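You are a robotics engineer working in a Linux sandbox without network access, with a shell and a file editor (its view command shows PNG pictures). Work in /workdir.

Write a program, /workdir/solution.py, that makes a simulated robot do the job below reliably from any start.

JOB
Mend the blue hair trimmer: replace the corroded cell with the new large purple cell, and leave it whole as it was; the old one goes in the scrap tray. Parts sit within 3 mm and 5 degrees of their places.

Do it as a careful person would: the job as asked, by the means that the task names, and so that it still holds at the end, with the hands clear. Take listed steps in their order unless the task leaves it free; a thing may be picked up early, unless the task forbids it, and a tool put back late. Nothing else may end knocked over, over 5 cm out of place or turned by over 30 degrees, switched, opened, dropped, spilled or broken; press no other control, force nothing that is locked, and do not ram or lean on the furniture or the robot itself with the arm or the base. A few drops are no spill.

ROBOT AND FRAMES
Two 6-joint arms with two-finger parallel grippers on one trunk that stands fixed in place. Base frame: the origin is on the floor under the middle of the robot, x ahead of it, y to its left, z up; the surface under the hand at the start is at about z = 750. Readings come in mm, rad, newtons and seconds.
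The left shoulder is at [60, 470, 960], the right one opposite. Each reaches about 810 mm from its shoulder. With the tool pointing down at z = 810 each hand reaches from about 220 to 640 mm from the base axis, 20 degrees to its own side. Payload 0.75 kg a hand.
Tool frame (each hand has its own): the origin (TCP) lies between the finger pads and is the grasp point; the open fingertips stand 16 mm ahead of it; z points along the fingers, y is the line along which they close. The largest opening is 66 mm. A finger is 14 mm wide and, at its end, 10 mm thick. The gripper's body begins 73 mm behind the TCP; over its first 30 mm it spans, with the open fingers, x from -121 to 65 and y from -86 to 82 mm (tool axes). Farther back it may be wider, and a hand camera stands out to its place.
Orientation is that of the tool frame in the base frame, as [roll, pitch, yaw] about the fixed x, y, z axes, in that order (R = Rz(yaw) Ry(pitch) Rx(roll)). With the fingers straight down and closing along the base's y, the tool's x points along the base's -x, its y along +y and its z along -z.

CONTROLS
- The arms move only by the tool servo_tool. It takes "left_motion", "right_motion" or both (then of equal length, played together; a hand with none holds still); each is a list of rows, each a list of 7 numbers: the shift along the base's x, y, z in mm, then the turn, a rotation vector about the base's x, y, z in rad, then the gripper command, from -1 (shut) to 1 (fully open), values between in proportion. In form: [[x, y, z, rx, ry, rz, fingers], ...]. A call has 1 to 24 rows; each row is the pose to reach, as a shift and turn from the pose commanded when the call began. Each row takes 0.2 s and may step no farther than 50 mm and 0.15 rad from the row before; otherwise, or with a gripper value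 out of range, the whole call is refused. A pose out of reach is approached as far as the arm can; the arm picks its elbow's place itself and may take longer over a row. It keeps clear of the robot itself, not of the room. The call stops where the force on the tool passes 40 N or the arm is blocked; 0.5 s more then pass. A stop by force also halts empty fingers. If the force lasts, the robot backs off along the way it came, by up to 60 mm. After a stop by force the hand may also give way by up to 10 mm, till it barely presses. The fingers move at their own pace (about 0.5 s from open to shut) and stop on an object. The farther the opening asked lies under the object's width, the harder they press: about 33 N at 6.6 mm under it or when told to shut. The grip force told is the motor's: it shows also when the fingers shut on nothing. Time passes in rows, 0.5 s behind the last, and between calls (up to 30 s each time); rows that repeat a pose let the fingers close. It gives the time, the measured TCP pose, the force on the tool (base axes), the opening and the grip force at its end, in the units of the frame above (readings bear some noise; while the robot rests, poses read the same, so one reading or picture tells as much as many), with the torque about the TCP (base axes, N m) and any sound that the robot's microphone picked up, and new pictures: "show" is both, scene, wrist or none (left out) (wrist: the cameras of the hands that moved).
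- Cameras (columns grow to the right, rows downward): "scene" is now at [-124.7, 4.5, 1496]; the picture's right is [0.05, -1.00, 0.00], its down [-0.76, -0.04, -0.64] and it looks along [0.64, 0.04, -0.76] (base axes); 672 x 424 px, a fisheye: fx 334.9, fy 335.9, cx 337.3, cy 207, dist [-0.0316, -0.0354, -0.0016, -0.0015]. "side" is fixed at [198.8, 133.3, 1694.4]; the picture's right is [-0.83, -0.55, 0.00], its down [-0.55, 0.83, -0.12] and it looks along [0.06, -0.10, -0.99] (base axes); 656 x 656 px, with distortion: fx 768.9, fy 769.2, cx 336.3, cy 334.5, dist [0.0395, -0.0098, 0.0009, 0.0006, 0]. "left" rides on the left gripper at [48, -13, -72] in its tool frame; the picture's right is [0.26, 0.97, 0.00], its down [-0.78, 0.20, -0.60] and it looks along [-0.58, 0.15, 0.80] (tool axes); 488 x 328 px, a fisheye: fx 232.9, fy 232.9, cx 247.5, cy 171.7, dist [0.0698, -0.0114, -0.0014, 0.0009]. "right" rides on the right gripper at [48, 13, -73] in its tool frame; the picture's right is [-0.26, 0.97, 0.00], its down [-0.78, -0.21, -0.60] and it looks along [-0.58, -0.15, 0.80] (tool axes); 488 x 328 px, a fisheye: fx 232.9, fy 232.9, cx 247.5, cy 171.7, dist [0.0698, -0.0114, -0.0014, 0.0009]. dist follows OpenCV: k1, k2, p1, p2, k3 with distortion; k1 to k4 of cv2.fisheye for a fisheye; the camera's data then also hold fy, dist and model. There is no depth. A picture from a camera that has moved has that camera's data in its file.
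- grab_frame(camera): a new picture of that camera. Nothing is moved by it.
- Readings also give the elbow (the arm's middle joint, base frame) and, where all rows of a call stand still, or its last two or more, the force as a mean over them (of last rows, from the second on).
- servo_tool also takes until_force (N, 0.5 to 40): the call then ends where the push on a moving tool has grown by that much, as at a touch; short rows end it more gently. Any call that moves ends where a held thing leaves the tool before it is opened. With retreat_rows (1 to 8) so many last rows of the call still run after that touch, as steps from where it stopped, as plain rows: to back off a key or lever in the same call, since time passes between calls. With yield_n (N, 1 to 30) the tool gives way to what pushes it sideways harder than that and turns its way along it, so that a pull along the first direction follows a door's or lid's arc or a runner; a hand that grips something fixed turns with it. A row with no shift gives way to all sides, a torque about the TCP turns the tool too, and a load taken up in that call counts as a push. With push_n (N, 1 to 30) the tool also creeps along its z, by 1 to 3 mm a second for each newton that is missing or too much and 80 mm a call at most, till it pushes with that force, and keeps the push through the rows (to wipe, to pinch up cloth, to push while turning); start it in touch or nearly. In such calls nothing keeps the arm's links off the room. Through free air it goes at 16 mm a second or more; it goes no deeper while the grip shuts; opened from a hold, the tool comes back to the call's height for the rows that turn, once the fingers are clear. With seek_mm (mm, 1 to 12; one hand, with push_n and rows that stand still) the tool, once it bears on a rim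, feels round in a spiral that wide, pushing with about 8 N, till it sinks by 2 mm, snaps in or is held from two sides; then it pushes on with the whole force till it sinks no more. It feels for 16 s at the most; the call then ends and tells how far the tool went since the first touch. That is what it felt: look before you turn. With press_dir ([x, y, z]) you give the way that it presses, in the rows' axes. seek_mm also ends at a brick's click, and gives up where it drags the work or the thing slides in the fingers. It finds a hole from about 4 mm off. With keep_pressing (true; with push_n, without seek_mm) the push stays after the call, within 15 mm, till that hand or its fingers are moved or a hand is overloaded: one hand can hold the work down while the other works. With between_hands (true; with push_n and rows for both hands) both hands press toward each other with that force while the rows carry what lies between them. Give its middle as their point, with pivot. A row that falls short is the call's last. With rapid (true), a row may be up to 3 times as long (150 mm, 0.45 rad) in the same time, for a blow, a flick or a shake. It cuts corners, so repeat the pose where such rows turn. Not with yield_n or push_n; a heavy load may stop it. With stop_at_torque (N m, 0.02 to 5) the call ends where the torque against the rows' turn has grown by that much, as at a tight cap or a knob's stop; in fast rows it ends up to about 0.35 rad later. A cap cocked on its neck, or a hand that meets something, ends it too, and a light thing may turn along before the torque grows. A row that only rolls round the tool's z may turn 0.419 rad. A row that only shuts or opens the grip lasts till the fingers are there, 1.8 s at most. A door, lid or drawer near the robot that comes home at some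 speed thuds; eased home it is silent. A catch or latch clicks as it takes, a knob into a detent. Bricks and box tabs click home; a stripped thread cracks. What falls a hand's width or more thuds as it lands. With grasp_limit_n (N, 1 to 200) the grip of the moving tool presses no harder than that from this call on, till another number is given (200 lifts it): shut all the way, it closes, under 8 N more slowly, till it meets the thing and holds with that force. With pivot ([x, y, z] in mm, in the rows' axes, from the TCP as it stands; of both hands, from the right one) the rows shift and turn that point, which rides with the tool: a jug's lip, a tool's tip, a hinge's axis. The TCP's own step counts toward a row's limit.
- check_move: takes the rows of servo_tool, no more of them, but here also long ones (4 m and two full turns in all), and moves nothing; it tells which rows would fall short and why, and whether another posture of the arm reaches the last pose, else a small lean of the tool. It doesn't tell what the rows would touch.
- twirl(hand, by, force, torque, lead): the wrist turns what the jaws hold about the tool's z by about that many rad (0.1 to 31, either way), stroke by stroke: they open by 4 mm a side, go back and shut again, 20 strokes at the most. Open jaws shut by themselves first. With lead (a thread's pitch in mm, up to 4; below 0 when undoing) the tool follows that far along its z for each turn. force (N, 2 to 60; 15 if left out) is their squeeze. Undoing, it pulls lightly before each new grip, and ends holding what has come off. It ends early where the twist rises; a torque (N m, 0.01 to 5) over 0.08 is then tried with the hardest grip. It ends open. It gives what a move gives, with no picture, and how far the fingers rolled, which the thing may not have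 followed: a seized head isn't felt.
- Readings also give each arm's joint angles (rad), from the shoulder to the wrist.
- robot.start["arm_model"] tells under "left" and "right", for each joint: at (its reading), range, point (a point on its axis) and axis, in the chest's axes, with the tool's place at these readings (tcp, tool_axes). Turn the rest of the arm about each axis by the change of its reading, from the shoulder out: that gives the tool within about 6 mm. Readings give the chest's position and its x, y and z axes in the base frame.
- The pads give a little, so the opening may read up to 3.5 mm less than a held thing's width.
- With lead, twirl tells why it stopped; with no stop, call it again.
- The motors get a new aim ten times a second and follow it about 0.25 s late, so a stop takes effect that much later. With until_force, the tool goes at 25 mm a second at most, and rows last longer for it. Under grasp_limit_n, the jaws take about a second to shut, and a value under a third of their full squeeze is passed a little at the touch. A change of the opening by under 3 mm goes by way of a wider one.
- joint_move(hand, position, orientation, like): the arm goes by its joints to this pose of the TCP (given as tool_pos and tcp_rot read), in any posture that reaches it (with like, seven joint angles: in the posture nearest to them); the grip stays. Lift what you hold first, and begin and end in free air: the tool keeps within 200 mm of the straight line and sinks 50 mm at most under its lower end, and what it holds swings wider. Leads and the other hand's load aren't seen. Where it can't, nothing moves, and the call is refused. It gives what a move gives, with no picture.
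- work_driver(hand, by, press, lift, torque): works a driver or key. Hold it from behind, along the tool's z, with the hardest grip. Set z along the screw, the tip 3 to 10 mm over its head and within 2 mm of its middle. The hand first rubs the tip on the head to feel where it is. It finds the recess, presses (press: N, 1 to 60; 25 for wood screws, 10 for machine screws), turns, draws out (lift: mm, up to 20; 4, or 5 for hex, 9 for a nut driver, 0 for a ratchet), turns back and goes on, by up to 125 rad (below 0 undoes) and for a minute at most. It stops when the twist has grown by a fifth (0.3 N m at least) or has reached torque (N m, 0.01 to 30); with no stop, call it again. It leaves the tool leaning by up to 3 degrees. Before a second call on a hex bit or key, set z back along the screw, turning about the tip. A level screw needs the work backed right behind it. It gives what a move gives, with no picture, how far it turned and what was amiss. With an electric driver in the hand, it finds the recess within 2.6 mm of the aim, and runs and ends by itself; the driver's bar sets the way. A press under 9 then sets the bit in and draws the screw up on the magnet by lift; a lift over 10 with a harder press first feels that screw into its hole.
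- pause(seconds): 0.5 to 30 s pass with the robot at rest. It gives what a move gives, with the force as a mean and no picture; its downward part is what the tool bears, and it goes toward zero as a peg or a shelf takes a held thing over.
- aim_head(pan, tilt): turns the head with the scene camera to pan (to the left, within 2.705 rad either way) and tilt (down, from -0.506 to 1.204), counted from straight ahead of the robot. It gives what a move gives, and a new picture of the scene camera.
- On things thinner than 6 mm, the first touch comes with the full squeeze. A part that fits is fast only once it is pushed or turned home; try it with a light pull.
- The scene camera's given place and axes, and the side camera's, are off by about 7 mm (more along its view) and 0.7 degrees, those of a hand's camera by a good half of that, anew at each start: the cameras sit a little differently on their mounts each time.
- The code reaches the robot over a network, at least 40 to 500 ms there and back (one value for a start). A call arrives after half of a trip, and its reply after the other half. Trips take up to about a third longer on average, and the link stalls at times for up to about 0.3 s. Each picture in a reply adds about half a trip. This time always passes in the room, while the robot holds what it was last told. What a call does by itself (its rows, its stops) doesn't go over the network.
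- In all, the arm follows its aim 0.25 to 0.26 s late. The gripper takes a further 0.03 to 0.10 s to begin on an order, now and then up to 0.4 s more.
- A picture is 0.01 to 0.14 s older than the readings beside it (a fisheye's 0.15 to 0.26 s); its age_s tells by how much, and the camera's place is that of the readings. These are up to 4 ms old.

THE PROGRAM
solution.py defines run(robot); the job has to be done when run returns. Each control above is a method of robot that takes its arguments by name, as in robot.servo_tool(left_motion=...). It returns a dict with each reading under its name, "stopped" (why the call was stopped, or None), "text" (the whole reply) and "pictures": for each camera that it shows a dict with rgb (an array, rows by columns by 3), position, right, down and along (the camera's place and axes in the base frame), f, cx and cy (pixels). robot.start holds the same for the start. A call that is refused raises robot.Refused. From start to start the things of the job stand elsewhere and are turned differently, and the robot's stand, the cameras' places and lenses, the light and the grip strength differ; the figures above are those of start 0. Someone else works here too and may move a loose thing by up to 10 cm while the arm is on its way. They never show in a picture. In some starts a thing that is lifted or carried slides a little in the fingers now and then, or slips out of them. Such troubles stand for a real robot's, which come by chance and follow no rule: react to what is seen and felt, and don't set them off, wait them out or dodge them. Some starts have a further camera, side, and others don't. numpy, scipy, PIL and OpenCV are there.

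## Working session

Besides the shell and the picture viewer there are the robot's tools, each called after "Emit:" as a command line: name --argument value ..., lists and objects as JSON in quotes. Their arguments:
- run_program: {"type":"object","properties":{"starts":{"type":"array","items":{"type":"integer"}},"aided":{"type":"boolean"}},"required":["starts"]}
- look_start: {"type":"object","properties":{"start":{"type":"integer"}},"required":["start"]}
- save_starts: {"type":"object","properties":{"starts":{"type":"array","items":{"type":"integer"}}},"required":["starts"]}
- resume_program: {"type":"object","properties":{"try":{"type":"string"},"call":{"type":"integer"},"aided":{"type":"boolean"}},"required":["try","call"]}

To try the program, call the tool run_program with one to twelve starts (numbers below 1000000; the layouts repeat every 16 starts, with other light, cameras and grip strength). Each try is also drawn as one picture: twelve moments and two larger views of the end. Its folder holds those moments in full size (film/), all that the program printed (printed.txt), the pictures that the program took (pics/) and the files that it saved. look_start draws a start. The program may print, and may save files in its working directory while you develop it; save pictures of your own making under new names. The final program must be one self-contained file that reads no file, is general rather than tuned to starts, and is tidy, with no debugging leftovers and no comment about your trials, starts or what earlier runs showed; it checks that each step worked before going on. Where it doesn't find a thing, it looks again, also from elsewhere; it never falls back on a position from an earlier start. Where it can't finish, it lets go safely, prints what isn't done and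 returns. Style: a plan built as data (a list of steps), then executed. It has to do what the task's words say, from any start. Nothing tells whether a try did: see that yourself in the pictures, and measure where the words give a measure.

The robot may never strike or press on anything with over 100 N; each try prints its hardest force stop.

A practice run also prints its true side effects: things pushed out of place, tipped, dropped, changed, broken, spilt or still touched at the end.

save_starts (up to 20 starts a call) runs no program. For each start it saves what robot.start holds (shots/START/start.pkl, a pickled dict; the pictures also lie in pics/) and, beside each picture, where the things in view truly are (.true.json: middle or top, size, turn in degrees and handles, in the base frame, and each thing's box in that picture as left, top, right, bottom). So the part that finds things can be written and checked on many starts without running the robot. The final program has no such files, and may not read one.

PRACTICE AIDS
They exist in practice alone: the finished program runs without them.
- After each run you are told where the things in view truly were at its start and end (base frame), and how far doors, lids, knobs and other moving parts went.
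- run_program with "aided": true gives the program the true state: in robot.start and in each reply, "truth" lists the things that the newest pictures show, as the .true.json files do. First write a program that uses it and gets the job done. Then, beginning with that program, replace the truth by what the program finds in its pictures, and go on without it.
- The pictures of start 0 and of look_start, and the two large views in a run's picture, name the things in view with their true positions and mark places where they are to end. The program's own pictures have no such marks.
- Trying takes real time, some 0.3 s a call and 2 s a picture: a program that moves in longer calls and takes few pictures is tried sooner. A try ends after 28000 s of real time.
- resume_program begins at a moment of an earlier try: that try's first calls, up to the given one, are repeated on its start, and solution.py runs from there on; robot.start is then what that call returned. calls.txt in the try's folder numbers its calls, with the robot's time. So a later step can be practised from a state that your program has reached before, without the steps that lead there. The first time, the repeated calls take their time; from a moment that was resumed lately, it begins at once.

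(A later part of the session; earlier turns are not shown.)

Emit:
run_program --starts '[60,62,100,97,105]' --aided true

```text
start 60: the program ran to its end; ended at 798 s after 434 calls; force stops 0; side effects: none; picture: runs/046_start60/film.png
truly, at the start (base frame, mm): large trimmer shell middle [405.0, 95.0, 764.0], turned -118.0 degrees; large purple cell middle [296.0, 244.0, 759.0], turned 116.0 degrees; blue trimmer cover middle [397.0, 80.0, 769.0], turned -118.0 degrees; scrap tray top [380.0, -135.0, 754.0], turned -90.0 degrees; scrap tray middle [380.0, -135.0, 762.0], turned -90.0 degrees; new parts tray middle [375.0, 270.0, 756.0], turned -90.0 degrees; battery cell middle [605.0, -30.0, 759.0], turned 180.0 degrees; battery cell middle [605.0, 12.0, 759.0], turned 180.0 degrees; flux brush middle [568.0, -203.0, 754.0], turned -92.0 degrees; spare cell tray middle [605.0, 10.0, 754.0], turned 90.0 degrees; battery cell middle [605.0, 54.0, 759.0], turned 180.0 degrees; cell charger plug middle [625.0, 377.0, 806.0], turned 0.0 degrees; brass wool pot middle [634.0, -118.0, 766.0], turned 90.0 degrees; flux tin lid middle [634.0, -198.0, 768.0], turned 90.0 degrees; cell charger cord middle [634.0, 285.0, 757.0]; flux tin middle [634.0, -198.0, 761.0], turned 90.0 degrees
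truly, at the end (base frame, mm): large trimmer shell middle [405.0, 90.0, 764.0], turned -121.0 degrees; large purple cell middle [378.0, 45.0, 763.0], turned -121.0 degrees; blue trimmer cover middle [396.0, 76.0, 769.0], turned -121.0 degrees; corroded cell middle [381.0, -135.0, 763.0], turned -91.0 degrees; scrap tray top [380.0, -135.0, 754.0], turned -90.0 degrees; new parts tray middle [376.0, 270.0, 756.0], turned -90.0 degrees; scrap tray middle [380.0, -135.0, 762.0], turned -90.0 degrees; stubby screwdriver middle [568.0, -360.0, 766.0], turned 95.0 degrees; contact cleaner nozzle middle [634.0, -466.0, 964.0], slid to -0.0 (shut 0.0, open 3.0); cell charger plug middle [625.0, 377.0, 806.0], turned 0.0 degrees; contact cleaner can middle [634.0, -458.0, 853.0], turned 90.0 degrees; clear tape roll middle [632.0, -398.0, 762.0], turned 90.0 degrees; flux brush middle [568.0, -203.0, 754.0], turned -92.0 degrees; computer mouse middle [635.0, -300.0, 772.0], turned 174.0 degrees; cell charger cord middle [634.0, 285.0, 757.0]; stiff cleaning brush middle [572.0, -632.0, 754.0], turned 93.0 degrees
truly, parts that move: contact cleaner nozzle slides from 0 (shut) to 3 (open) mm: -0 at the start, -0 to -0 on the way, -0 at the end; charger button slides from 0 (shut) to 1 (open) mm: -0 at the start, -0 to -0 on the way, -0 at the end; cell charger spring contact slides from -1 (shut) to 2 (open) mm: -0.6 at the start, -0.6 to -0.6 on the way, -0.6 at the end; soldering iron button slides from 0 (shut) to 1 (open) mm: -0 at the start, -0 to -0 on the way, -0 at the end
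Trouble: DROP corroded cell [137] from [-0.3 -0.7 20.5] -> [328, 18, 769] y-100.0 t6
Trouble: the held thing left the tool
Trouble: DROP new cell [258] from [-0.9 -1.5 22.4] -> [324, 22, 770] y-103.0 t14
Trouble: the held thing left the tool
Trouble: DROP cover [306] from [-1.3 -1.  44.5] -> [333, 57, 771] y-101.0 t4
Trouble: the held thing left the tool
Done: the trimmer has its new cell and is closed; the corroded cell is in the scrap tray.
END calls 434 t 797.5 real 1269 cpu 152

start 62: the program ran to its end; ended at 793 s after 449 calls; force stops 0; side effects: none; picture: runs/046_start62/film.png
truly, at the start (base frame, mm): large trimmer shell middle [427.0, 4.0, 764.0], turned -103.0 degrees; large purple cell middle [542.0, -110.0, 759.0], turned 77.0 degrees; blue trimmer cover middle [423.0, -12.0, 769.0], turned -103.0 degrees; scrap tray top [430.0, -235.0, 754.0], turned -90.0 degrees; scrap tray middle [430.0, -235.0, 762.0], turned -90.0 degrees; new parts tray middle [425.0, 170.0, 756.0], turned -90.0 degrees; flux brush middle [618.0, -303.0, 754.0], turned -92.0 degrees; battery cell middle [655.0, -130.0, 759.0], turned 180.0 degrees; battery cell middle [655.0, -88.0, 759.0], turned 180.0 degrees; spare cell tray middle [655.0, -90.0, 754.0], turned 90.0 degrees; brass wool pot middle [684.0, -218.0, 766.0], turned 90.0 degrees; battery cell middle [655.0, -46.0, 759.0], turned 180.0 degrees; flux tin lid middle [684.0, -298.0, 768.0], turned 90.0 degrees; flux tin middle [684.0, -298.0, 761.0], turned 90.0 degrees; cell charger plug middle [675.0, 277.0, 806.0], turned 0.0 degrees; cell charger cord middle [684.0, 185.0, 757.0]
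truly, at the end (base frame, mm): large trimmer shell middle [412.0, 16.0, 764.0], turned -112.0 degrees; large purple cell middle [392.0, -33.0, 763.0], turned -111.0 degrees; blue trimmer cover middle [406.0, 0.0, 769.0], turned -112.0 degrees; corroded cell middle [428.0, -235.0, 763.0], turned -90.0 degrees; scrap tray top [430.0, -235.0, 754.0], turned -90.0 degrees; scrap tray middle [430.0, -235.0, 762.0], turned -90.0 degrees; new parts tray middle [425.0, 170.0, 756.0], turned -90.0 degrees; stubby screwdriver middle [618.0, -460.0, 766.0], turned 95.0 degrees; flux brush middle [618.0, -303.0, 754.0], turned -92.0 degrees
truly, parts that move: contact cleaner nozzle slides from 0 (shut) to 3 (open) mm: -0 at the start, -0 to -0 on the way, -0 at the end; charger button slides from 0 (shut) to 1 (open) mm: -0 at the start, -0 to -0 on the way, -0 at the end; cell charger spring contact slides from -1 (shut) to 2 (open) mm: -0.6 at the start, -0.6 to -0.6 on the way, -0.6 at the end
Trouble: stopped in row 5 (right hand): the held thing left the tool; the commanded pose is now the measured o
Trouble: the trimmer isn't where it was
Trouble: DROP corroded cell [162] from [ 1.1 -2.9 13.1] -> [400, -43, 769] y-110.0 t12
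Trouble: the held thing left the tool
Trouble: DROP new cell [282] from [ 0.9  0.4 43.2] -> [394, -34, 769] y-109.0 t21
Trouble: the held thing left the tool
Trouble: DROP cover [333] from [-0.6 -1.2 43. ] -> [410, -7, 771] y-110.0 t3
Trouble: the held thing left the tool
Done: the trimmer has its new cell and is closed; the corroded cell is in the scrap tray.
END calls 449 t 792.5 real 1269 cpu 170

start 100: the program ran to its end; ended at 961 s after 529 calls; force stops 0; side effects: none; picture: runs/046_start100/film.png
truly, at the start (base frame, mm): large trimmer shell middle [353.0, 22.0, 764.0], turned -104.0 degrees; large purple cell middle [251.0, -60.0, 759.0], turned 76.0 degrees; blue trimmer cover middle [349.0, 5.0, 769.0], turned -104.0 degrees; scrap tray top [280.0, -185.0, 754.0], turned -90.0 degrees; new parts tray middle [275.0, 220.0, 756.0], turned -90.0 degrees; cell charger plug middle [525.0, 327.0, 806.0], turned 0.0 degrees; cell charger cord middle [534.0, 235.0, 757.0]; charger button middle [558.0, 120.0, 775.0], slid to -0.0 (shut 0.0, open 1.0); scrap tray middle [280.0, -185.0, 762.0], turned -90.0 degrees; cell charger spring contact middle [587.0, 112.0, 780.0], slid to -0.6 (shut -1.0, open 2.0); cell charger middle [570.0, 90.0, 768.0], turned -90.0 degrees; battery cell middle [505.0, 4.0, 759.0], turned 180.0 degrees; battery cell middle [505.0, -80.0, 759.0], turned 180.0 degrees; flux brush middle [468.0, -253.0, 754.0], turned -92.0 degrees; battery cell middle [505.0, -38.0, 759.0], turned 180.0 degrees; brass wool pot middle [534.0, -168.0, 766.0], turned 90.0 degrees
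truly, at the end (base frame, mm): large trimmer shell middle [351.0, 37.0, 764.0], turned -108.0 degrees; large purple cell middle [335.0, -13.0, 763.0], turned -107.0 degrees; blue trimmer cover middle [346.0, 20.0, 769.0], turned -108.0 degrees; corroded cell middle [285.0, -181.0, 763.0], turned 90.0 degrees; scrap tray top [280.0, -185.0, 754.0], turned -90.0 degrees; new parts tray middle [273.0, 220.0, 756.0], turned -90.0 degrees; stubby screwdriver middle [468.0, -410.0, 766.0], turned 95.0 degrees; contact cleaner nozzle middle [534.0, -516.0, 964.0], slid to -0.0 (shut 0.0, open 3.0); scrap tray middle [280.0, -185.0, 762.0], turned -90.0 degrees; contact cleaner can middle [534.0, -508.0, 853.0], turned 90.0 degrees; cell charger plug middle [525.0, 327.0, 806.0], turned 0.0 degrees; flux brush middle [468.0, -253.0, 754.0], turned -92.0 degrees; computer mouse middle [535.0, -350.0, 772.0], turned 174.0 degrees; clear tape roll middle [532.0, -448.0, 762.0], turned 90.0 degrees; flux tin lid middle [534.0, -248.0, 768.0], turned 90.0 degrees; flux tin middle [534.0, -248.0, 761.0], turned 90.0 degrees
truly, parts that move: charger button slides from 0 (shut) to 1 (open) mm: -0 at the start, -0 to -0 on the way, -0 at the end; cell charger spring contact slides from -1 (shut) to 2 (open) mm: -0.6 at the start, -0.6 to -0.6 on the way, -0.6 at the end; combination pliers handle turns from 0 (shut) to 28 (open) degrees: 0 at the start, 0 to 0 on the way, 0 at the end; contact cleaner nozzle slides from 0 (shut) to 3 (open) mm: -0 at the start, -0 to -0 on the way, -0 at the end
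Trouble: DROP cover [41] from [ 2.1  1.8 21.3] -> [348, 7, 770] y-105.0 t15
Trouble: the held thing left the tool
Trouble: stopped in row 14 (left hand): the held thing left the tool; the commanded pose is now the measured o
Trouble: stopped in row 6 (left hand): the held thing left the tool; the commanded pose is now the measured on
Trouble: the fingers don't get round the cover
Trouble: the cover lies elsewhere
Trouble: stopped in row 6 (left hand): the arm was blocked (hand on something outside); the commanded pose is 
Trouble: DROP corroded cell [270] from [ 2.2  0.1 22.7] -> [333, -26, 770] y-106.0 t12
Trouble: the held thing left the tool
Trouble: DROP new cell [398] from [ 1.3  0.7 17.9] -> [327, -16, 770] y-109.0 t21
Trouble: the held thing left the tool
Done: the trimmer has its new cell and is closed; the corroded cell is in the scrap tray.
END calls 529 t 961.1 real 1549 cpu 233

start 97: the program ran to its end; ended at 1142 s after 628 calls; force stops 0; side effects: none; picture: runs/046_start97/film.png
truly, at the start (base frame, mm): large trimmer shell middle [475.0, 71.0, 764.0], turned -90.0 degrees; large purple cell middle [374.0, 96.0, 759.0], turned 171.0 degrees; blue trimmer cover middle [475.0, 54.0, 769.0], turned -90.0 degrees; scrap tray top [380.0, -185.0, 754.0], turned -90.0 degrees; scrap tray middle [380.0, -185.0, 762.0], turned -90.0 degrees; new parts tray middle [375.0, 220.0, 756.0], turned -90.0 degrees; battery cell middle [605.0, -80.0, 759.0], turned 180.0 degrees; battery cell middle [605.0, -38.0, 759.0], turned 180.0 degrees; spare cell tray middle [605.0, -40.0, 754.0], turned 90.0 degrees; flux brush middle [568.0, -253.0, 754.0], turned -92.0 degrees; battery cell middle [605.0, 4.0, 759.0], turned 180.0 degrees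; brass wool pot middle [634.0, -168.0, 766.0], turned 90.0 degrees; flux tin lid middle [634.0, -248.0, 768.0], turned 90.0 degrees; flux tin middle [634.0, -248.0, 761.0], turned 90.0 degrees; cell charger plug middle [625.0, 327.0, 806.0], turned 0.0 degrees; cell charger cord middle [634.0, 235.0, 757.0]
truly, at the end (base frame, mm): large trimmer shell middle [478.0, 70.0, 764.0], turned -90.0 degrees; large purple cell middle [478.0, 17.0, 763.0], turned -89.0 degrees; blue trimmer cover middle [478.0, 52.0, 769.0], turned -90.0 degrees; corroded cell middle [381.0, -183.0, 763.0], turned -89.0 degrees; scrap tray top [380.0, -185.0, 754.0], turned -90.0 degrees; new parts tray middle [375.0, 220.0, 756.0], turned -90.0 degrees; scrap tray middle [380.0, -185.0, 762.0], turned -90.0 degrees; stubby screwdriver middle [568.0, -410.0, 766.0], turned 95.0 degrees; contact cleaner nozzle middle [634.0, -516.0, 964.0], slid to -0.0 (shut 0.0, open 3.0); flux brush middle [568.0, -253.0, 754.0], turned -92.0 degrees; contact cleaner can middle [634.0, -508.0, 853.0], turned 90.0 degrees; cell charger plug middle [625.0, 327.0, 806.0], turned 0.0 degrees; computer mouse middle [635.0, -350.0, 772.0], turned 174.0 degrees; clear tape roll middle [632.0, -448.0, 762.0], turned 90.0 degrees; flux tin lid middle [634.0, -248.0, 768.0], turned 90.0 degrees; flux tin middle [634.0, -248.0, 761.0], turned 90.0 degrees
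truly, parts that move: contact cleaner nozzle slides from 0 (shut) to 3 (open) mm: -0 at the start, -0 to -0 on the way, -0 at the end; cell charger spring contact slides from -1 (shut) to 2 (open) mm: -0.6 at the start, -0.6 to -0.6 on the way, -0.6 at the end; charger button slides from 0 (shut) to 1 (open) mm: -0 at the start, -0 to -0 on the way, -0 at the end; cell tester spring contact slides from -1 (shut) to 2 (open) mm: -0.6 at the start, -0.6 to -0.6 on the way, -0.6 at the end; soldering iron button slides from 0 (shut) to 1 (open) mm: -0 at the start, -0 to -0 on the way, -0 at the end
Trouble: DROP cover [72] from [-0.9  1.2 22.4] -> [454, 17, 779] y-101.0 t3
Trouble: the held thing left the tool
Trouble: DROP corroded cell [189] from [-2.2  1.1 47.7] -> [438, -9, 768] y-105.0 t5
Trouble: the held thing left the tool
Trouble: DROP new cell [324] from [-1.4  0.8 42.1] -> [425, -2, 768] y-124.0 t97
Trouble: the held thing left the tool
Trouble: the left arm fell short
Trouble: the trimmer isn't where it was
Trouble: DROP cover [563] from [-0.3 -0.4 19. ] -> [437, -4, 771] y-89.0 t0
Trouble: the held thing left the tool
Done: the trimmer has its new cell and is closed; the corroded cell is in the scrap tray.
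END calls 628 t 1142.2 real 1761 cpu 271

start 105: the program ran to its end; ended at 1213 s after 591 calls; force stops 0; side effects: none; picture: runs/046_start105/film.png
truly, at the start (base frame, mm): large trimmer shell middle [387.0, -56.0, 764.0], turned -168.0 degrees; large purple cell middle [318.0, 45.0, 759.0], turned 77.0 degrees; blue trimmer cover middle [370.0, -59.0, 769.0], turned -168.0 degrees; scrap tray top [380.0, -235.0, 754.0], turned -90.0 degrees; new parts tray middle [375.0, 170.0, 756.0], turned -90.0 degrees; scrap tray middle [380.0, -235.0, 762.0], turned -90.0 degrees; flux brush middle [568.0, -303.0, 754.0], turned -92.0 degrees; flux tin lid middle [634.0, -298.0, 768.0], turned 90.0 degrees; brass wool pot middle [634.0, -218.0, 766.0], turned 90.0 degrees; flux tin middle [634.0, -298.0, 761.0], turned 90.0 degrees; battery cell middle [605.0, -130.0, 759.0], turned 180.0 degrees; battery cell middle [605.0, -88.0, 759.0], turned 180.0 degrees; computer mouse middle [635.0, -400.0, 772.0], turned 174.0 degrees; spare cell tray middle [605.0, -90.0, 754.0], turned 90.0 degrees; stubby screwdriver middle [568.0, -460.0, 766.0], turned 95.0 degrees; cordless soldering iron middle [704.0, -250.0, 784.0], turned 90.0 degrees
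truly, at the end (base frame, mm): large trimmer shell middle [483.0, -2.0, 764.0], turned -97.0 degrees; large trimmer motor middle [487.0, 30.0, 763.0], turned -97.0 degrees; switch board middle [483.0, -5.0, 764.0], turned -97.0 degrees; large purple cell middle [318.0, 45.0, 759.0], turned 77.0 degrees; blue trimmer cover middle [391.0, -7.0, 760.0], turned -111.0 degrees; corroded cell middle [506.0, -180.0, 759.0], turned -89.0 degrees; scrap tray top [380.0, -235.0, 754.0], turned -90.0 degrees; scrap tray middle [380.0, -235.0, 762.0], turned -90.0 degrees; new parts tray middle [375.0, 170.0, 756.0], turned -90.0 degrees; stubby screwdriver middle [568.0, -460.0, 766.0], turned 95.0 degrees; flux brush middle [568.0, -303.0, 754.0], turned -92.0 degrees; contact cleaner nozzle middle [634.0, -566.0, 964.0], slid to -0.0 (shut 0.0, open 3.0); contact cleaner can middle [634.0, -558.0, 853.0], turned 90.0 degrees; computer mouse middle [635.0, -400.0, 772.0], turned 174.0 degrees; cell charger plug middle [625.0, 277.0, 806.0], turned 0.0 degrees; clear tape roll middle [632.0, -498.0, 762.0], turned 90.0 degrees
truly, parts that move: contact cleaner nozzle slides from 0 (shut) to 3 (open) mm: -0 at the start, -0 to -0 on the way, -0 at the end; charger button slides from 0 (shut) to 1 (open) mm: -0 at the start, -0 to -0 on the way, -0 at the end; cell charger spring contact slides from -1 (shut) to 2 (open) mm: -0.6 at the start, -0.6 to -0.6 on the way, -0.6 at the end; cell tester spring contact slides from -1 (shut) to 2 (open) mm: -0.6 at the start, -0.6 to -0.6 on the way, -0.6 at the end; soldering iron button slides from 0 (shut) to 1 (open) mm: -0 at the start, -0 to -0 on the way, -0 at the end
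Trouble: DROP cover [90] from [-2.1  1.8 48.6] -> [421, -47, 765] y-116.0 t14
Trouble: the held thing left the tool
Trouble: there was no room for the fingers round the cover
Trouble: the trimmer isn't where it was
Trouble: there was no room for the fingers round the cover
Trouble: the fingers don't get round the trimmer
Trouble: there was no room for the fingers round the cover
Trouble: the fingers don't get round the cover x2
Trouble: the fingers don't get round the trimmer
Trouble: DROP corroded cell [454] from [-0.7 -1.8 12.3] -> [490, -96, 769] y-87.0 t29
Trouble: the held thing left the tool
Trouble: something is in the way of the corroded cell
Not done: put the corroded cell in the scrap tray; fit the new cell; put the cover back on; put the trimmer ba
END calls 591 t 1213.2 real 1851 cpu 310
```

```bash
cd /workdir; ls; cat solution.py; cat devsol.py; wc -l src/*.py; ls runs | tail -20
```

```text
__pycache__
bak
build.py
cal.py
cams.pkl
cell_cases.pkl
data.py
dev.py
devsol.py
ed.py
final.py
g.sh
header.txt
kin.py
lib.py
mont.py
opar.pkl
opar2.pkl
opar3.pkl
open_cases.pkl
par.pkl
par2.pkl
pics
runs
seen.pkl
shots
shp.py
solution.py
src
start0
studies_h.pkl
t1.py
t10.py
t11.py
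t12.py
t13.py
t14.py
t15.py
t16.py
t17.py
t18.py
t19.py
t2.py
t20.py
t21.py
t22.py
t3.py
t30.py
t31.py
t32.py
t33.py
t34.py
t35.py
t36.py
t37.py
t38.py
t39.py
t4.py
t40.py
t41.py
t42.py
t43.py
t44.py
t45.py
t46.py
t47.py
t48.py
t49.py
t5.py
t50.py
t51.py
t52.py
t53.py
t54.py
t55.py
t56.py
t6.py
t7.py
t8.py
t9.py
tools_list.py
tr.py
v
import sys,os; sys.path.insert(0,'/workdir')
import dev
k=int(os.getcwd().split('start')[-1])
dev.SEED=1
run=dev.harness(lambda px: dev.drill_seat(px,{'cover':1+k%2,'again':1,'new cell':1+(k+1)%2,'corroded cell':1},0.5))
import sys; sys.path.insert(0,'/workdir')
import dev
run=dev.harness(dev.job_run)
  185 src/a_geometry.py
   44 src/c_camera.py
  151 src/d_fit.py
  162 src/e_shapes.py
  210 src/e_top.py
   77 src/f_belief.py
  144 src/g_arm.py
  330 src/h_hand.py
  137 src/i_plan.py
  466 src/j_job.py
 1906 total
044_start103
044_start104
044_start105
044_start106
044_start107
044_start96
044_start97
044_start98
044_start99
045_start100
045_start106
045_start60
045_start62
045_start97
045_start99
046_start100
046_start105
046_start60
046_start62
046_start97
```

```bash
cd /workdir; cat src/j_job.py
```

```text
# ---------------------------------------------------------------- the job

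HEAD_AIMS = [(0.1, 0.95), (0.55, 0.9), (-0.45, 0.9)]
ATTEMPTS = 9


class Part(Thing):
    """A thing that has a seat in the trimmer."""

    def __init__(self, belief, name, shape, fitting, seated):
        super().__init__(belief, name, shape)
        self.fitting, self.seated = fitting, seated


class Job:
    def __init__(self, robot):
        self.rig = Rig(robot)
        self.hands = self.left, self.right = self.rig.hands
        belief = self.rig.belief
        self.trimmer = Thing(belief, "trimmer", CLOSED)
        self.tray = Thing(belief, "scrap tray", scrap_tray())
        self.cover = Part(belief, "cover", COVER, COVER_FITTING, True)
        self.old_cell = Part(belief, "corroded cell", loose_cell("pink"), CELL_FITTING, True)
        self.new_cell = Part(belief, "new cell", loose_cell("purple"), CELL_FITTING, False)
        self.things = [self.trimmer, self.tray, self.cover, self.old_cell, self.new_cell]
        self.head_error = np.zeros(3)
        self.bare = self.home = None

    # ---- finding things

    def head_view(self, pan, tilt):
        self.park()
        self.rig.call("aim_head", pan=pan, tilt=tilt)
        view = self.rig.picture("scene")
        view.pose = shifted(view.pose, self.head_error)
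        return view

    def viewpoints(self):
        """Pictures of the bench from the head, then from the hands held high over it."""
        for pan, tilt in HEAD_AIMS:
            yield self.head_view(pan, tilt)
        for hand, outward in zip(self.hands, (1, -1)):
            for x, y in ((300, 120), (300, 340), (450, 300), (420, 160)):
                self.work_with(hand).hover(tool_pose((x, y * outward, BENCH_Z + 190), 0, 0.3))
                yield hand.look()

    def look_at(self, thing):
        """Hold a hand's camera close above a thing; gives the hand, or None if neither gets there."""
        place = (*transform(thing.pose, thing.shape.middle)[:2], BENCH_Z + 105 + 20 * thing.askew)
        options = [(hand, tool_pose(place, yaw_of(thing.pose) + heading, lean), 0.15 * abs(math.sin(heading)))
                   for hand in self.hands for heading in np.radians([0, 90, 180, 270]) for lean in (0.3, 0.6)]
        hand, tool, _ = max(options, key=lambda option: min(option[0].margin(option[1]), 0.3)
                            - apart(option[0].pose, option[1])[0] / 5000 - option[2])
        if hand.margin(tool) < 0:
            return None
        self.work_with(hand).hover(tool)
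        return hand

    def examine(self, thing):
        """Look at a thing from close above; False if it isn't there."""
        hand = self.look_at(thing)
        if not hand or not thing.askew or thing.shape.colour != "blue":
            return bool(hand) and hand.find(thing)
        for frame in self.likely_places(hand.look(), thing, within(150, thing.pose[:3, 3]))[:1]:
            thing.put(frame)
            return (self.look_at(thing) or hand).study(thing)
        return False

    def likely_places(self, view, thing, region=True):
        """Where a picture shows a thing's colours within reach, on the open bench rather than in the clutter."""
        reach = within(700, self.left.kinematics.shoulder) | within(700, self.right.kinematics.shoulder)
        region = region & reach & (cv2.blur(np.float32(self.bare), (81, 81)) > 0.25)
        return [frame for frame, _ in sightings(view, thing.shape, region, 3)]

    def hunt(self, thing, views):
        """Follow up what the pictures show of a thing, until a hand's camera has it."""
        last = thing.pose
        region = thing.shape.colour != "black" or within(200, last[:3, 3])
        for view in views:
            for frame in self.likely_places(view, thing, region):
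                thing.put(frame)
                if self.examine(thing):
                    return
        thing.pose, thing.lost = last, True
        raise Failure(f"the {thing.name} is nowhere to be seen")

    def need(self, *things):
        """Find those of the things that have been lost, and see how they lie."""
        for thing in things:
            if thing.lost:
                thing.askew |= isinstance(thing, Part)
                if thing.shape is UPTURNED:
                    thing.shape = COVER
                if thing.pose is None or not self.examine(thing):
                    self.hunt(thing, self.viewpoints())
                if thing.askew:
                    self.see_how_it_lies(thing)

    def see_how_it_lies(self, thing):
        """A fallen thing may lie flat on the bench, in its seat, or askew on something; the cover on its back, too."""
        if thing is self.cover and thing.pose[2, 2] < 0:
            thing.shape = UPTURNED
            thing.put(thing.pose @ UPTURN, 5)
        gaps = self.room(thing).free[footprint(thing)]
        if gaps.size and gaps.mean() > 0 and tilt_of(thing.shape, thing.pose) < (0.35 if gaps.min() > 0 else 0.13):
            thing.askew = False
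            thing.put(thing.pose, 5)
        elif self.at_seat(thing):
            self.press_home(thing)

    def at_seat(self, thing):
        """Whether a part lies along the trimmer, about at its seat."""
        if not isinstance(thing, Part) or thing.shape is UPTURNED:
            return False
        miss = inverse(self.trimmer.pose @ thing.fitting.seat) @ thing.pose
        return norm(miss[:2, 3]) < 18 and abs(miss[0, 0]) > 0.95

    def seat(self, part):
        part.seated, part.pose, self.trimmer.shape = True, None, part.fitting.fitted
        part.askew = part.lost = False
        self.trimmer.put(self.trimmer.pose, 5)

    def room(self, without=None):
        things = [thing for thing in self.things if thing is not without and thing.pose is not None]
        return Room(self.bare, things, self.rig.taken, self.rig.snags)

    def spots(self, thing, near):
        return list(self.room(thing).spots(thing.shape, near, None if thing is self.trimmer else self.trimmer))

    # ---- moving things

    def park(self):
        for hand in self.hands:
            hand.park()

    def work_with(self, hand):
        """Get the other hand out of the way."""
        self.hands[hand is self.left].park()
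        return hand

    def fingertips_on(self, thing, point):
        """The best hand, and its pose in a thing's frame, for coming down on a point with the shut fingertips."""
        touches = [Grasp(fingertips_at((0, 0, 0), heading, lean), 0, 0, cost) for heading, lean, cost in LEANS]
        place = pose(transform(thing.pose, point), rotation(UP * yaw_of(thing.pose)))
        cost, hand, _, tool = min(ways_to_take(self.hands, place, touches, self.room(thing)), key=lambda way: way[0])
        if cost == math.inf:
            thing.lost = True
            raise Failure(f"no hand gets at the {thing.name}")
        return self.work_with(hand), inverse(thing.pose) @ tool

    def drag_clear(self, thing):
        """Make room for the fingers round a thing. A cell is drawn lengthwise, so that it doesn't roll."""
        outline, free = transform(thing.pose, thing.shape.hull), self.room(thing).free
        ways = [length * rotation(UP * (yaw_of(thing.pose) + turn))[:, 0] for length in (20, 35, 50, 70, 90)
                for turn in np.radians(range(0, 360, 180 if thing.shape.round else 30))]
        way = max(ways, key=lambda way: min(at_points(free, outline + way).min(), 25) - norm(way) / 10)
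        point = (0, 0, 9) if thing.shape.round else (24, 0, 14 if thing.shape is UPTURNED else 27)
        hand, touch = self.fingertips_on(thing, point)
        hand.shove(thing, touch, way, DRAG_FORCE)

    def topple(self, cover):
        """Push the upper edge of a steeply leaning cover away from what it leans on, so that it comes to lie flat."""
        outward = -np.sign(cover.pose[2, 1]) * rotation(UP * yaw_of(cover.pose))[:, 1]
        middle, top = transform(cover.pose, COVER.middle), transform(cover.pose, COVER.hull)[:, 2].max()
        start = np.r_[(middle - 42 * outward)[:2], max(top - 11, BENCH_Z + 30)]
        hand, touch = self.fingertips_on(cover, transform(inverse(cover.pose), start))
        hand.shove(cover, touch, 48 * outward, 0)

    def turn_over(self, cover):
        """Turn over a cover that lies on its back; if there is no room for that, take it elsewhere first."""
        room = self.room(cover)

        def awkwardness(frame):
            return min(cost for cost, *_ in ways_to_take(self.hands, frame, OVERTURNING_GRASPS, room))

        if cover.askew or awkwardness(cover.pose) > 3:
            self.move(cover, COVER_GRASPS, self.spots(cover, cover.pose)[::3], lambda spot: 5 * awkwardness(spot))
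        if cover.shape is UPTURNED and not cover.askew:
            overturned = cover.pose @ pose(2 * COVER.middle, TOOL_DOWN)
            self.move(cover, OVERTURNING_GRASPS, self.spots(cover, overturned)[::3])

    def pick_up_for(self, thing, grasps, goals, extra=lambda goal: 0.0):
        """Pick a thing up so that it can be put at one of the goals; if no hand can do both, hand it on."""
        room = self.room(thing)

        def transfer_from(frame, extra=lambda goal: 0.0):
            usable = [grasp for grasp in grasps if thing.askew or thing.shape.round or not grasp.roll]
            return cheapest_transfer(ways_to_take(self.hands, frame, usable, room), goals, room, extra)

        transfer = transfer_from(thing.pose, extra)
        if transfer.hand is None and len(goals) < 20:
            self.move(thing, grasps, self.spots(thing, goals[0][1])[::7], lambda spot: transfer_from(spot).cost)
            transfer = transfer_from(thing.pose)
        if transfer.hand is None:
            thing.lost = True
            self.rig.taken.clear()
            raise Failure(f"no hand can move the {thing.name} as is needed")
        if blocks(thing.pose @ transfer.grasp.aim, transfer.grasp.opening, room) and not self.at_seat(thing):
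            self.drag_clear(thing)
            raise Failure(f"there was no room for the fingers round the {thing.name}")
        self.rig.tell(transfer.hand, "plan", transfer)
        self.work_with(transfer.hand).take(thing, transfer.grasp)
        if self.rig.snapped and self.at_seat(thing):
            self.seat(thing)
            raise Failure(f"the {thing.name} has snapped into its seat")
        transfer.hand.lift(thing, transfer.grasp)
        return transfer

    def move(self, thing, grasps, goals, extra=lambda goal: 0.0):
        transfer = self.pick_up_for(thing, grasps, goals, extra)
        transfer.hand.put_down(transfer.goal)
        self.need(thing)

    def lay_aside(self, part):
        """See that a part, unless it sits in the trimmer, lies level and the right way up, clear of the trimmer."""
        for _ in range(ATTEMPTS):
            self.need(part)
            if part.seated:
                return
            if part is self.cover and abs(part.pose[2, 1]) > 0.55:
                self.topple(part)
            elif part.shape is UPTURNED:
                self.turn_over(part)
            elif part.askew or (footprint(part, 23) & footprint(self.trimmer)).any():
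                self.move(part, part.fitting.grasps, self.spots(part, part.pose)[::3])
            else:
                return
        raise Failure(f"the {part.name} won't lie flat")

    def set_aside(self, hand):
        """Put what a hand holds on a free part of the bench or, if it gets to none, straight down."""
        place = hand.pose @ hand.held
        transfer = cheapest_transfer(way_held(hand), self.spots(hand.load, place), self.room())
        if transfer.hand:
            self.rig.tell(hand, "plan", transfer)
            hand.put_down(transfer.goal)
        else:
            hand.put_down(flat_pose(*place[:2, 3], yaw_of(place), hand.load.shape.rest_z), askew=True)

    def bring_within_reach(self):
        """Lay the trimmer where both hands can work on it, unless it lies so already."""
        room = self.room(self.trimmer)
        grasps = [(self.left, NOSE_HOLD), (self.right, COVER_PULL), (self.left, SIDE_HOLD), (self.right, CELL_PULL)]

        def awkwardness(frame, least_margin=0.08):
            total = 0.0
            for hand, grasp in grasps if self.cover.seated else grasps[2:]:
                if total < math.inf:
                    tool = frame @ grasp.frame
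                    total += strain(hand, tool, least_margin) + crowding(tool, grasp.opening, room)
            return total

        if self.trimmer.askew or awkwardness(self.trimmer.pose, 0.04) > 25:
            self.move(self.trimmer, TRIMMER_GRASPS, self.spots(self.trimmer, self.trimmer.pose), awkwardness)

    def pull_off(self, part):
        """The left hand holds the trimmer down; the right one pulls a part off it and keeps it."""
        fitting = part.fitting
        self.bring_within_reach()
        self.work_with(self.left).take(self.trimmer, fitting.hold)
        self.left.press(fitting.hold_force)
        self.right.take(self.trimmer, fitting.pull)
        start, held_at = self.right.pose, self.left.pose
        self.right.adopt(part, fitting.pull._replace(frame=inverse(fitting.seat) @ fitting.pull.frame))
        part.seated, self.trimmer.shape = False, fitting.bare
        for height in (5, 10, 16, 24, CARRY_HEIGHT):
            self.right.line(raised(start, height), step=8)
            self.rig.tell(self.right, f"pull {height}", start)
        parting = (self.right.pose - start)[2, 3] - (self.left.pose - held_at)[2, 3]
        if parting < 20 or self.left.width < fitting.hold.width - 6:
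            self.right.line(start, step=8)
            self.right.load = None
            self.seat(part)
            raise Failure(f"the {part.name} doesn't come off")
        self.rig.snapped = False
        self.left.let_go()
        self.left.park()
        self.right.confirm_load()

    def fetch(self, part, goals):
        """Get a part into a hand, off the trimmer or from where it lies. `goals` gives where it may go."""
        self.rig.snapped = part.seated
        if not part.seated:
            return self.pick_up_for(part, part.fitting.grasps, goals())
        self.pull_off(part)
        transfer = cheapest_transfer(way_held(self.right), goals(), self.room())
        if transfer.hand is None:
            raise Failure(f"the right hand can't take the {part.name} where it has to go")
        self.rig.tell(self.right, "plan", transfer)
        return transfer

    def offer(self, hand, part, aside):
        """Let a held part down onto its seat, aimed a little aside, and press it; False if it stays high."""
        seat = part.fitting.seat
        lookouts = [shifted(seat, np.multiply(part.fitting.lookout, (1, side, 1))) for side in (1, -1)]
        lookouts.sort(key=lambda place: apart(self.trimmer.pose @ place, hand.pose)[0])
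        hand.carry(raised(self.trimmer.pose @ seat, CARRY_HEIGHT))
        hand.sight(self.trimmer, lookouts)
        hand.carry(raised(self.trimmer.pose @ seat, 24))
        hand.confirm_load()
        aim = self.trimmer.pose @ shifted(seat, aside)
        hand.line(raised(aim @ inverse(hand.held), 18))
        hand.settle(raised(aim @ inverse(hand.held), 16))
        if hand.lower(aim, (12, 9, 6, 3, 0), 6) > 9:
            return False
        hand.push_home(PUSH_FORCE)
        return True

    def set_in(self, part):
        """Carry a loose part to its seat, press it in and let go.

        If it stays high, it is offered a little along the trimmer; if it doesn't snap, a little across.
        """
        fitting, self.rig.snapped = part.fitting, False
        self.bring_within_reach()
        hand = self.pick_up_for(part, fitting.grasps, [(0, self.trimmer.pose @ fitting.seat)]).hand
        along, across = [1.5, -1.5], list(fitting.shifts)
        down = self.offer(hand, part, (0, 0, 0))
        while not down or (across and not self.rig.snapped):
            hand.relax()
            hand.line(raised(hand.pose, 25), step=8)
            if not down and not along:
                raise Failure(f"the {part.name} doesn't go down into its seat")
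            down = self.offer(hand, part, (0, across.pop(0), 0) if down else (along.pop(0), 0, 0))
        part.askew = part.lost = True
        part.put(self.trimmer.pose @ fitting.seat)
        hand.let_go(fitting.clearance)
        if self.rig.snapped:
            self.seat(part)
            hand.track(self.trimmer, 50)

    def press_home(self, part):
        """Snap in a part that lies at its seat, with the shut fingertips: half in, it would lift the trimmer along."""
        if not self.rig.snapped:
            hand, touch = self.fingertips_on(part, part.fitting.press_point)
            hand.approach(part, touch, 0)
            hand.push_home(PUSH_FORCE + 4)
            hand.let_go(part.fitting.clearance)
        if self.rig.snapped:
            self.seat(part)

    def install(self, part):
        self.lay_aside(part)
        self.need(self.trimmer)
        if not part.seated:
            self.set_in(part)
            self.need(part)
        if not part.seated:
            raise Failure(f"the {part.name} doesn't snap in")

    # ---- steps

    def survey(self):
        view = self.head_view(*HEAD_AIMS[0])
        self.bare = bare_bench(view)
        self.hunt(self.trimmer, itertools.chain([view], self.viewpoints()))
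        for frame, _ in sightings(view, CLOSED, within(50, self.trimmer.pose[:3, 3]), 1):
            if apart(frame, self.trimmer.pose)[0] < 35:
                self.head_error += self.trimmer.pose[:3, 3] - frame[:3, 3]
                view.pose = shifted(view.pose, self.trimmer.pose[:3, 3] - frame[:3, 3])
        self.bare = bare_bench(view)
        for thing in (self.new_cell, self.tray):
            seen = self.likely_places(view, thing)
            if seen:
                thing.put(seen[0])
            else:
                self.hunt(thing, self.viewpoints())
        for thing in (self.trimmer, self.new_cell, self.tray):
            self.bare |= footprint(thing, 15)
        self.home = self.trimmer.pose

    def take_cover_off(self):
        cover = self.cover
        self.lay_aside(cover)
        if cover.seated:
            self.need(self.trimmer)
            self.pull_off(cover)
            self.set_aside(self.right)
            self.lay_aside(cover)

    def scrapped(self):
        if self.old_cell.pose is None:
            return False
        ends = transform(inverse(self.tray.pose) @ self.old_cell.pose, [(-30, 0, 0), (30, 0, 0)])
        return covered(ends, -58, 58, 46).all() and ends[:, 2].mean() < 26

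    def scrap_old_cell(self):
        self.need(self.old_cell, self.tray, self.trimmer)
        if self.scrapped():
            return
        self.take_cover_off()
        places = [(abs(math.sin(yaw)) * 3, flat_pose(0, 0, yaw, 13)) for yaw in np.radians(range(0, 360, 20))]
        transfer = self.fetch(self.old_cell, lambda: [(cost, self.tray.pose @ place) for cost, place in places])
        place = inverse(self.tray.pose) @ transfer.goal
        transfer.hand.sight(self.tray, [raised(place, CARRY_HEIGHT + 10)])
        transfer.hand.put_down(self.tray.pose @ place, askew=True)
        self.need(self.old_cell)
        if not self.scrapped():
            raise Failure("the corroded cell missed the scrap tray")

    def fit_new_cell(self):
        self.install(self.new_cell)

    def put_cover_on(self):
        self.install(self.cover)

    def put_trimmer_back(self):
        self.need(self.trimmer)
        distance, turn = apart(self.home, self.trimmer.pose)
        if distance > 20 or turn > 0.17 or self.trimmer.askew:
            self.move(self.trimmer, TRIMMER_GRASPS, [(0, self.home)])

    # ---- trouble

    def clear_hands(self):
        """Set down what is still held, let go and park."""
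        for hand in self.hands:
            if hand.load and hand.width < EMPTY_WIDTH:
                thing, place = hand.load, hand.pose @ hand.held
                thing.askew = thing.lost = True
                thing.put(flat_pose(*place[:2, 3], yaw_of(place), thing.shape.rest_z + 6))
                hand.load = None
            if not hand.load and not hand.parked:
                hand.let_go(CELL_FITTING.clearance)
                hand.park()
        for hand in self.hands:
            if hand.load:
                hand.relax()
                hand.rise()
                self.set_aside(hand)
        self.park()

    def attempt(self, step):
        """Do a step, recovering from trouble and trying again; False if it can't be done."""
        for attempt in range(ATTEMPTS):
            try:
                if attempt:
                    self.clear_hands()
                step(self)
                return True
            except (Failure, self.rig.robot.Refused) as failure:
                print(f"Trouble: {failure}")
        return False


PLAN = [
    ("find the trimmer, the new cell and the scrap tray", Job.survey),
    ("take the cover off", Job.take_cover_off),
    ("put the corroded cell in the scrap tray", Job.scrap_old_cell),
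    ("fit the new cell", Job.fit_new_cell),
    ("put the cover back on", Job.put_cover_on),
    ("put the trimmer back where it lay", Job.put_trimmer_back),
    ("take the hands clear", Job.park),
]


def run(robot):
    job = Job(robot)
    for index, (name, step) in enumerate(PLAN):
        if not job.attempt(step):
            job.attempt(Job.clear_hands)
            print("Not done: " + "; ".join(name for name, _ in PLAN[index:]))
            return
    print("Done: the trimmer has its new cell and is closed; the corroded cell is in the scrap tray.")
```

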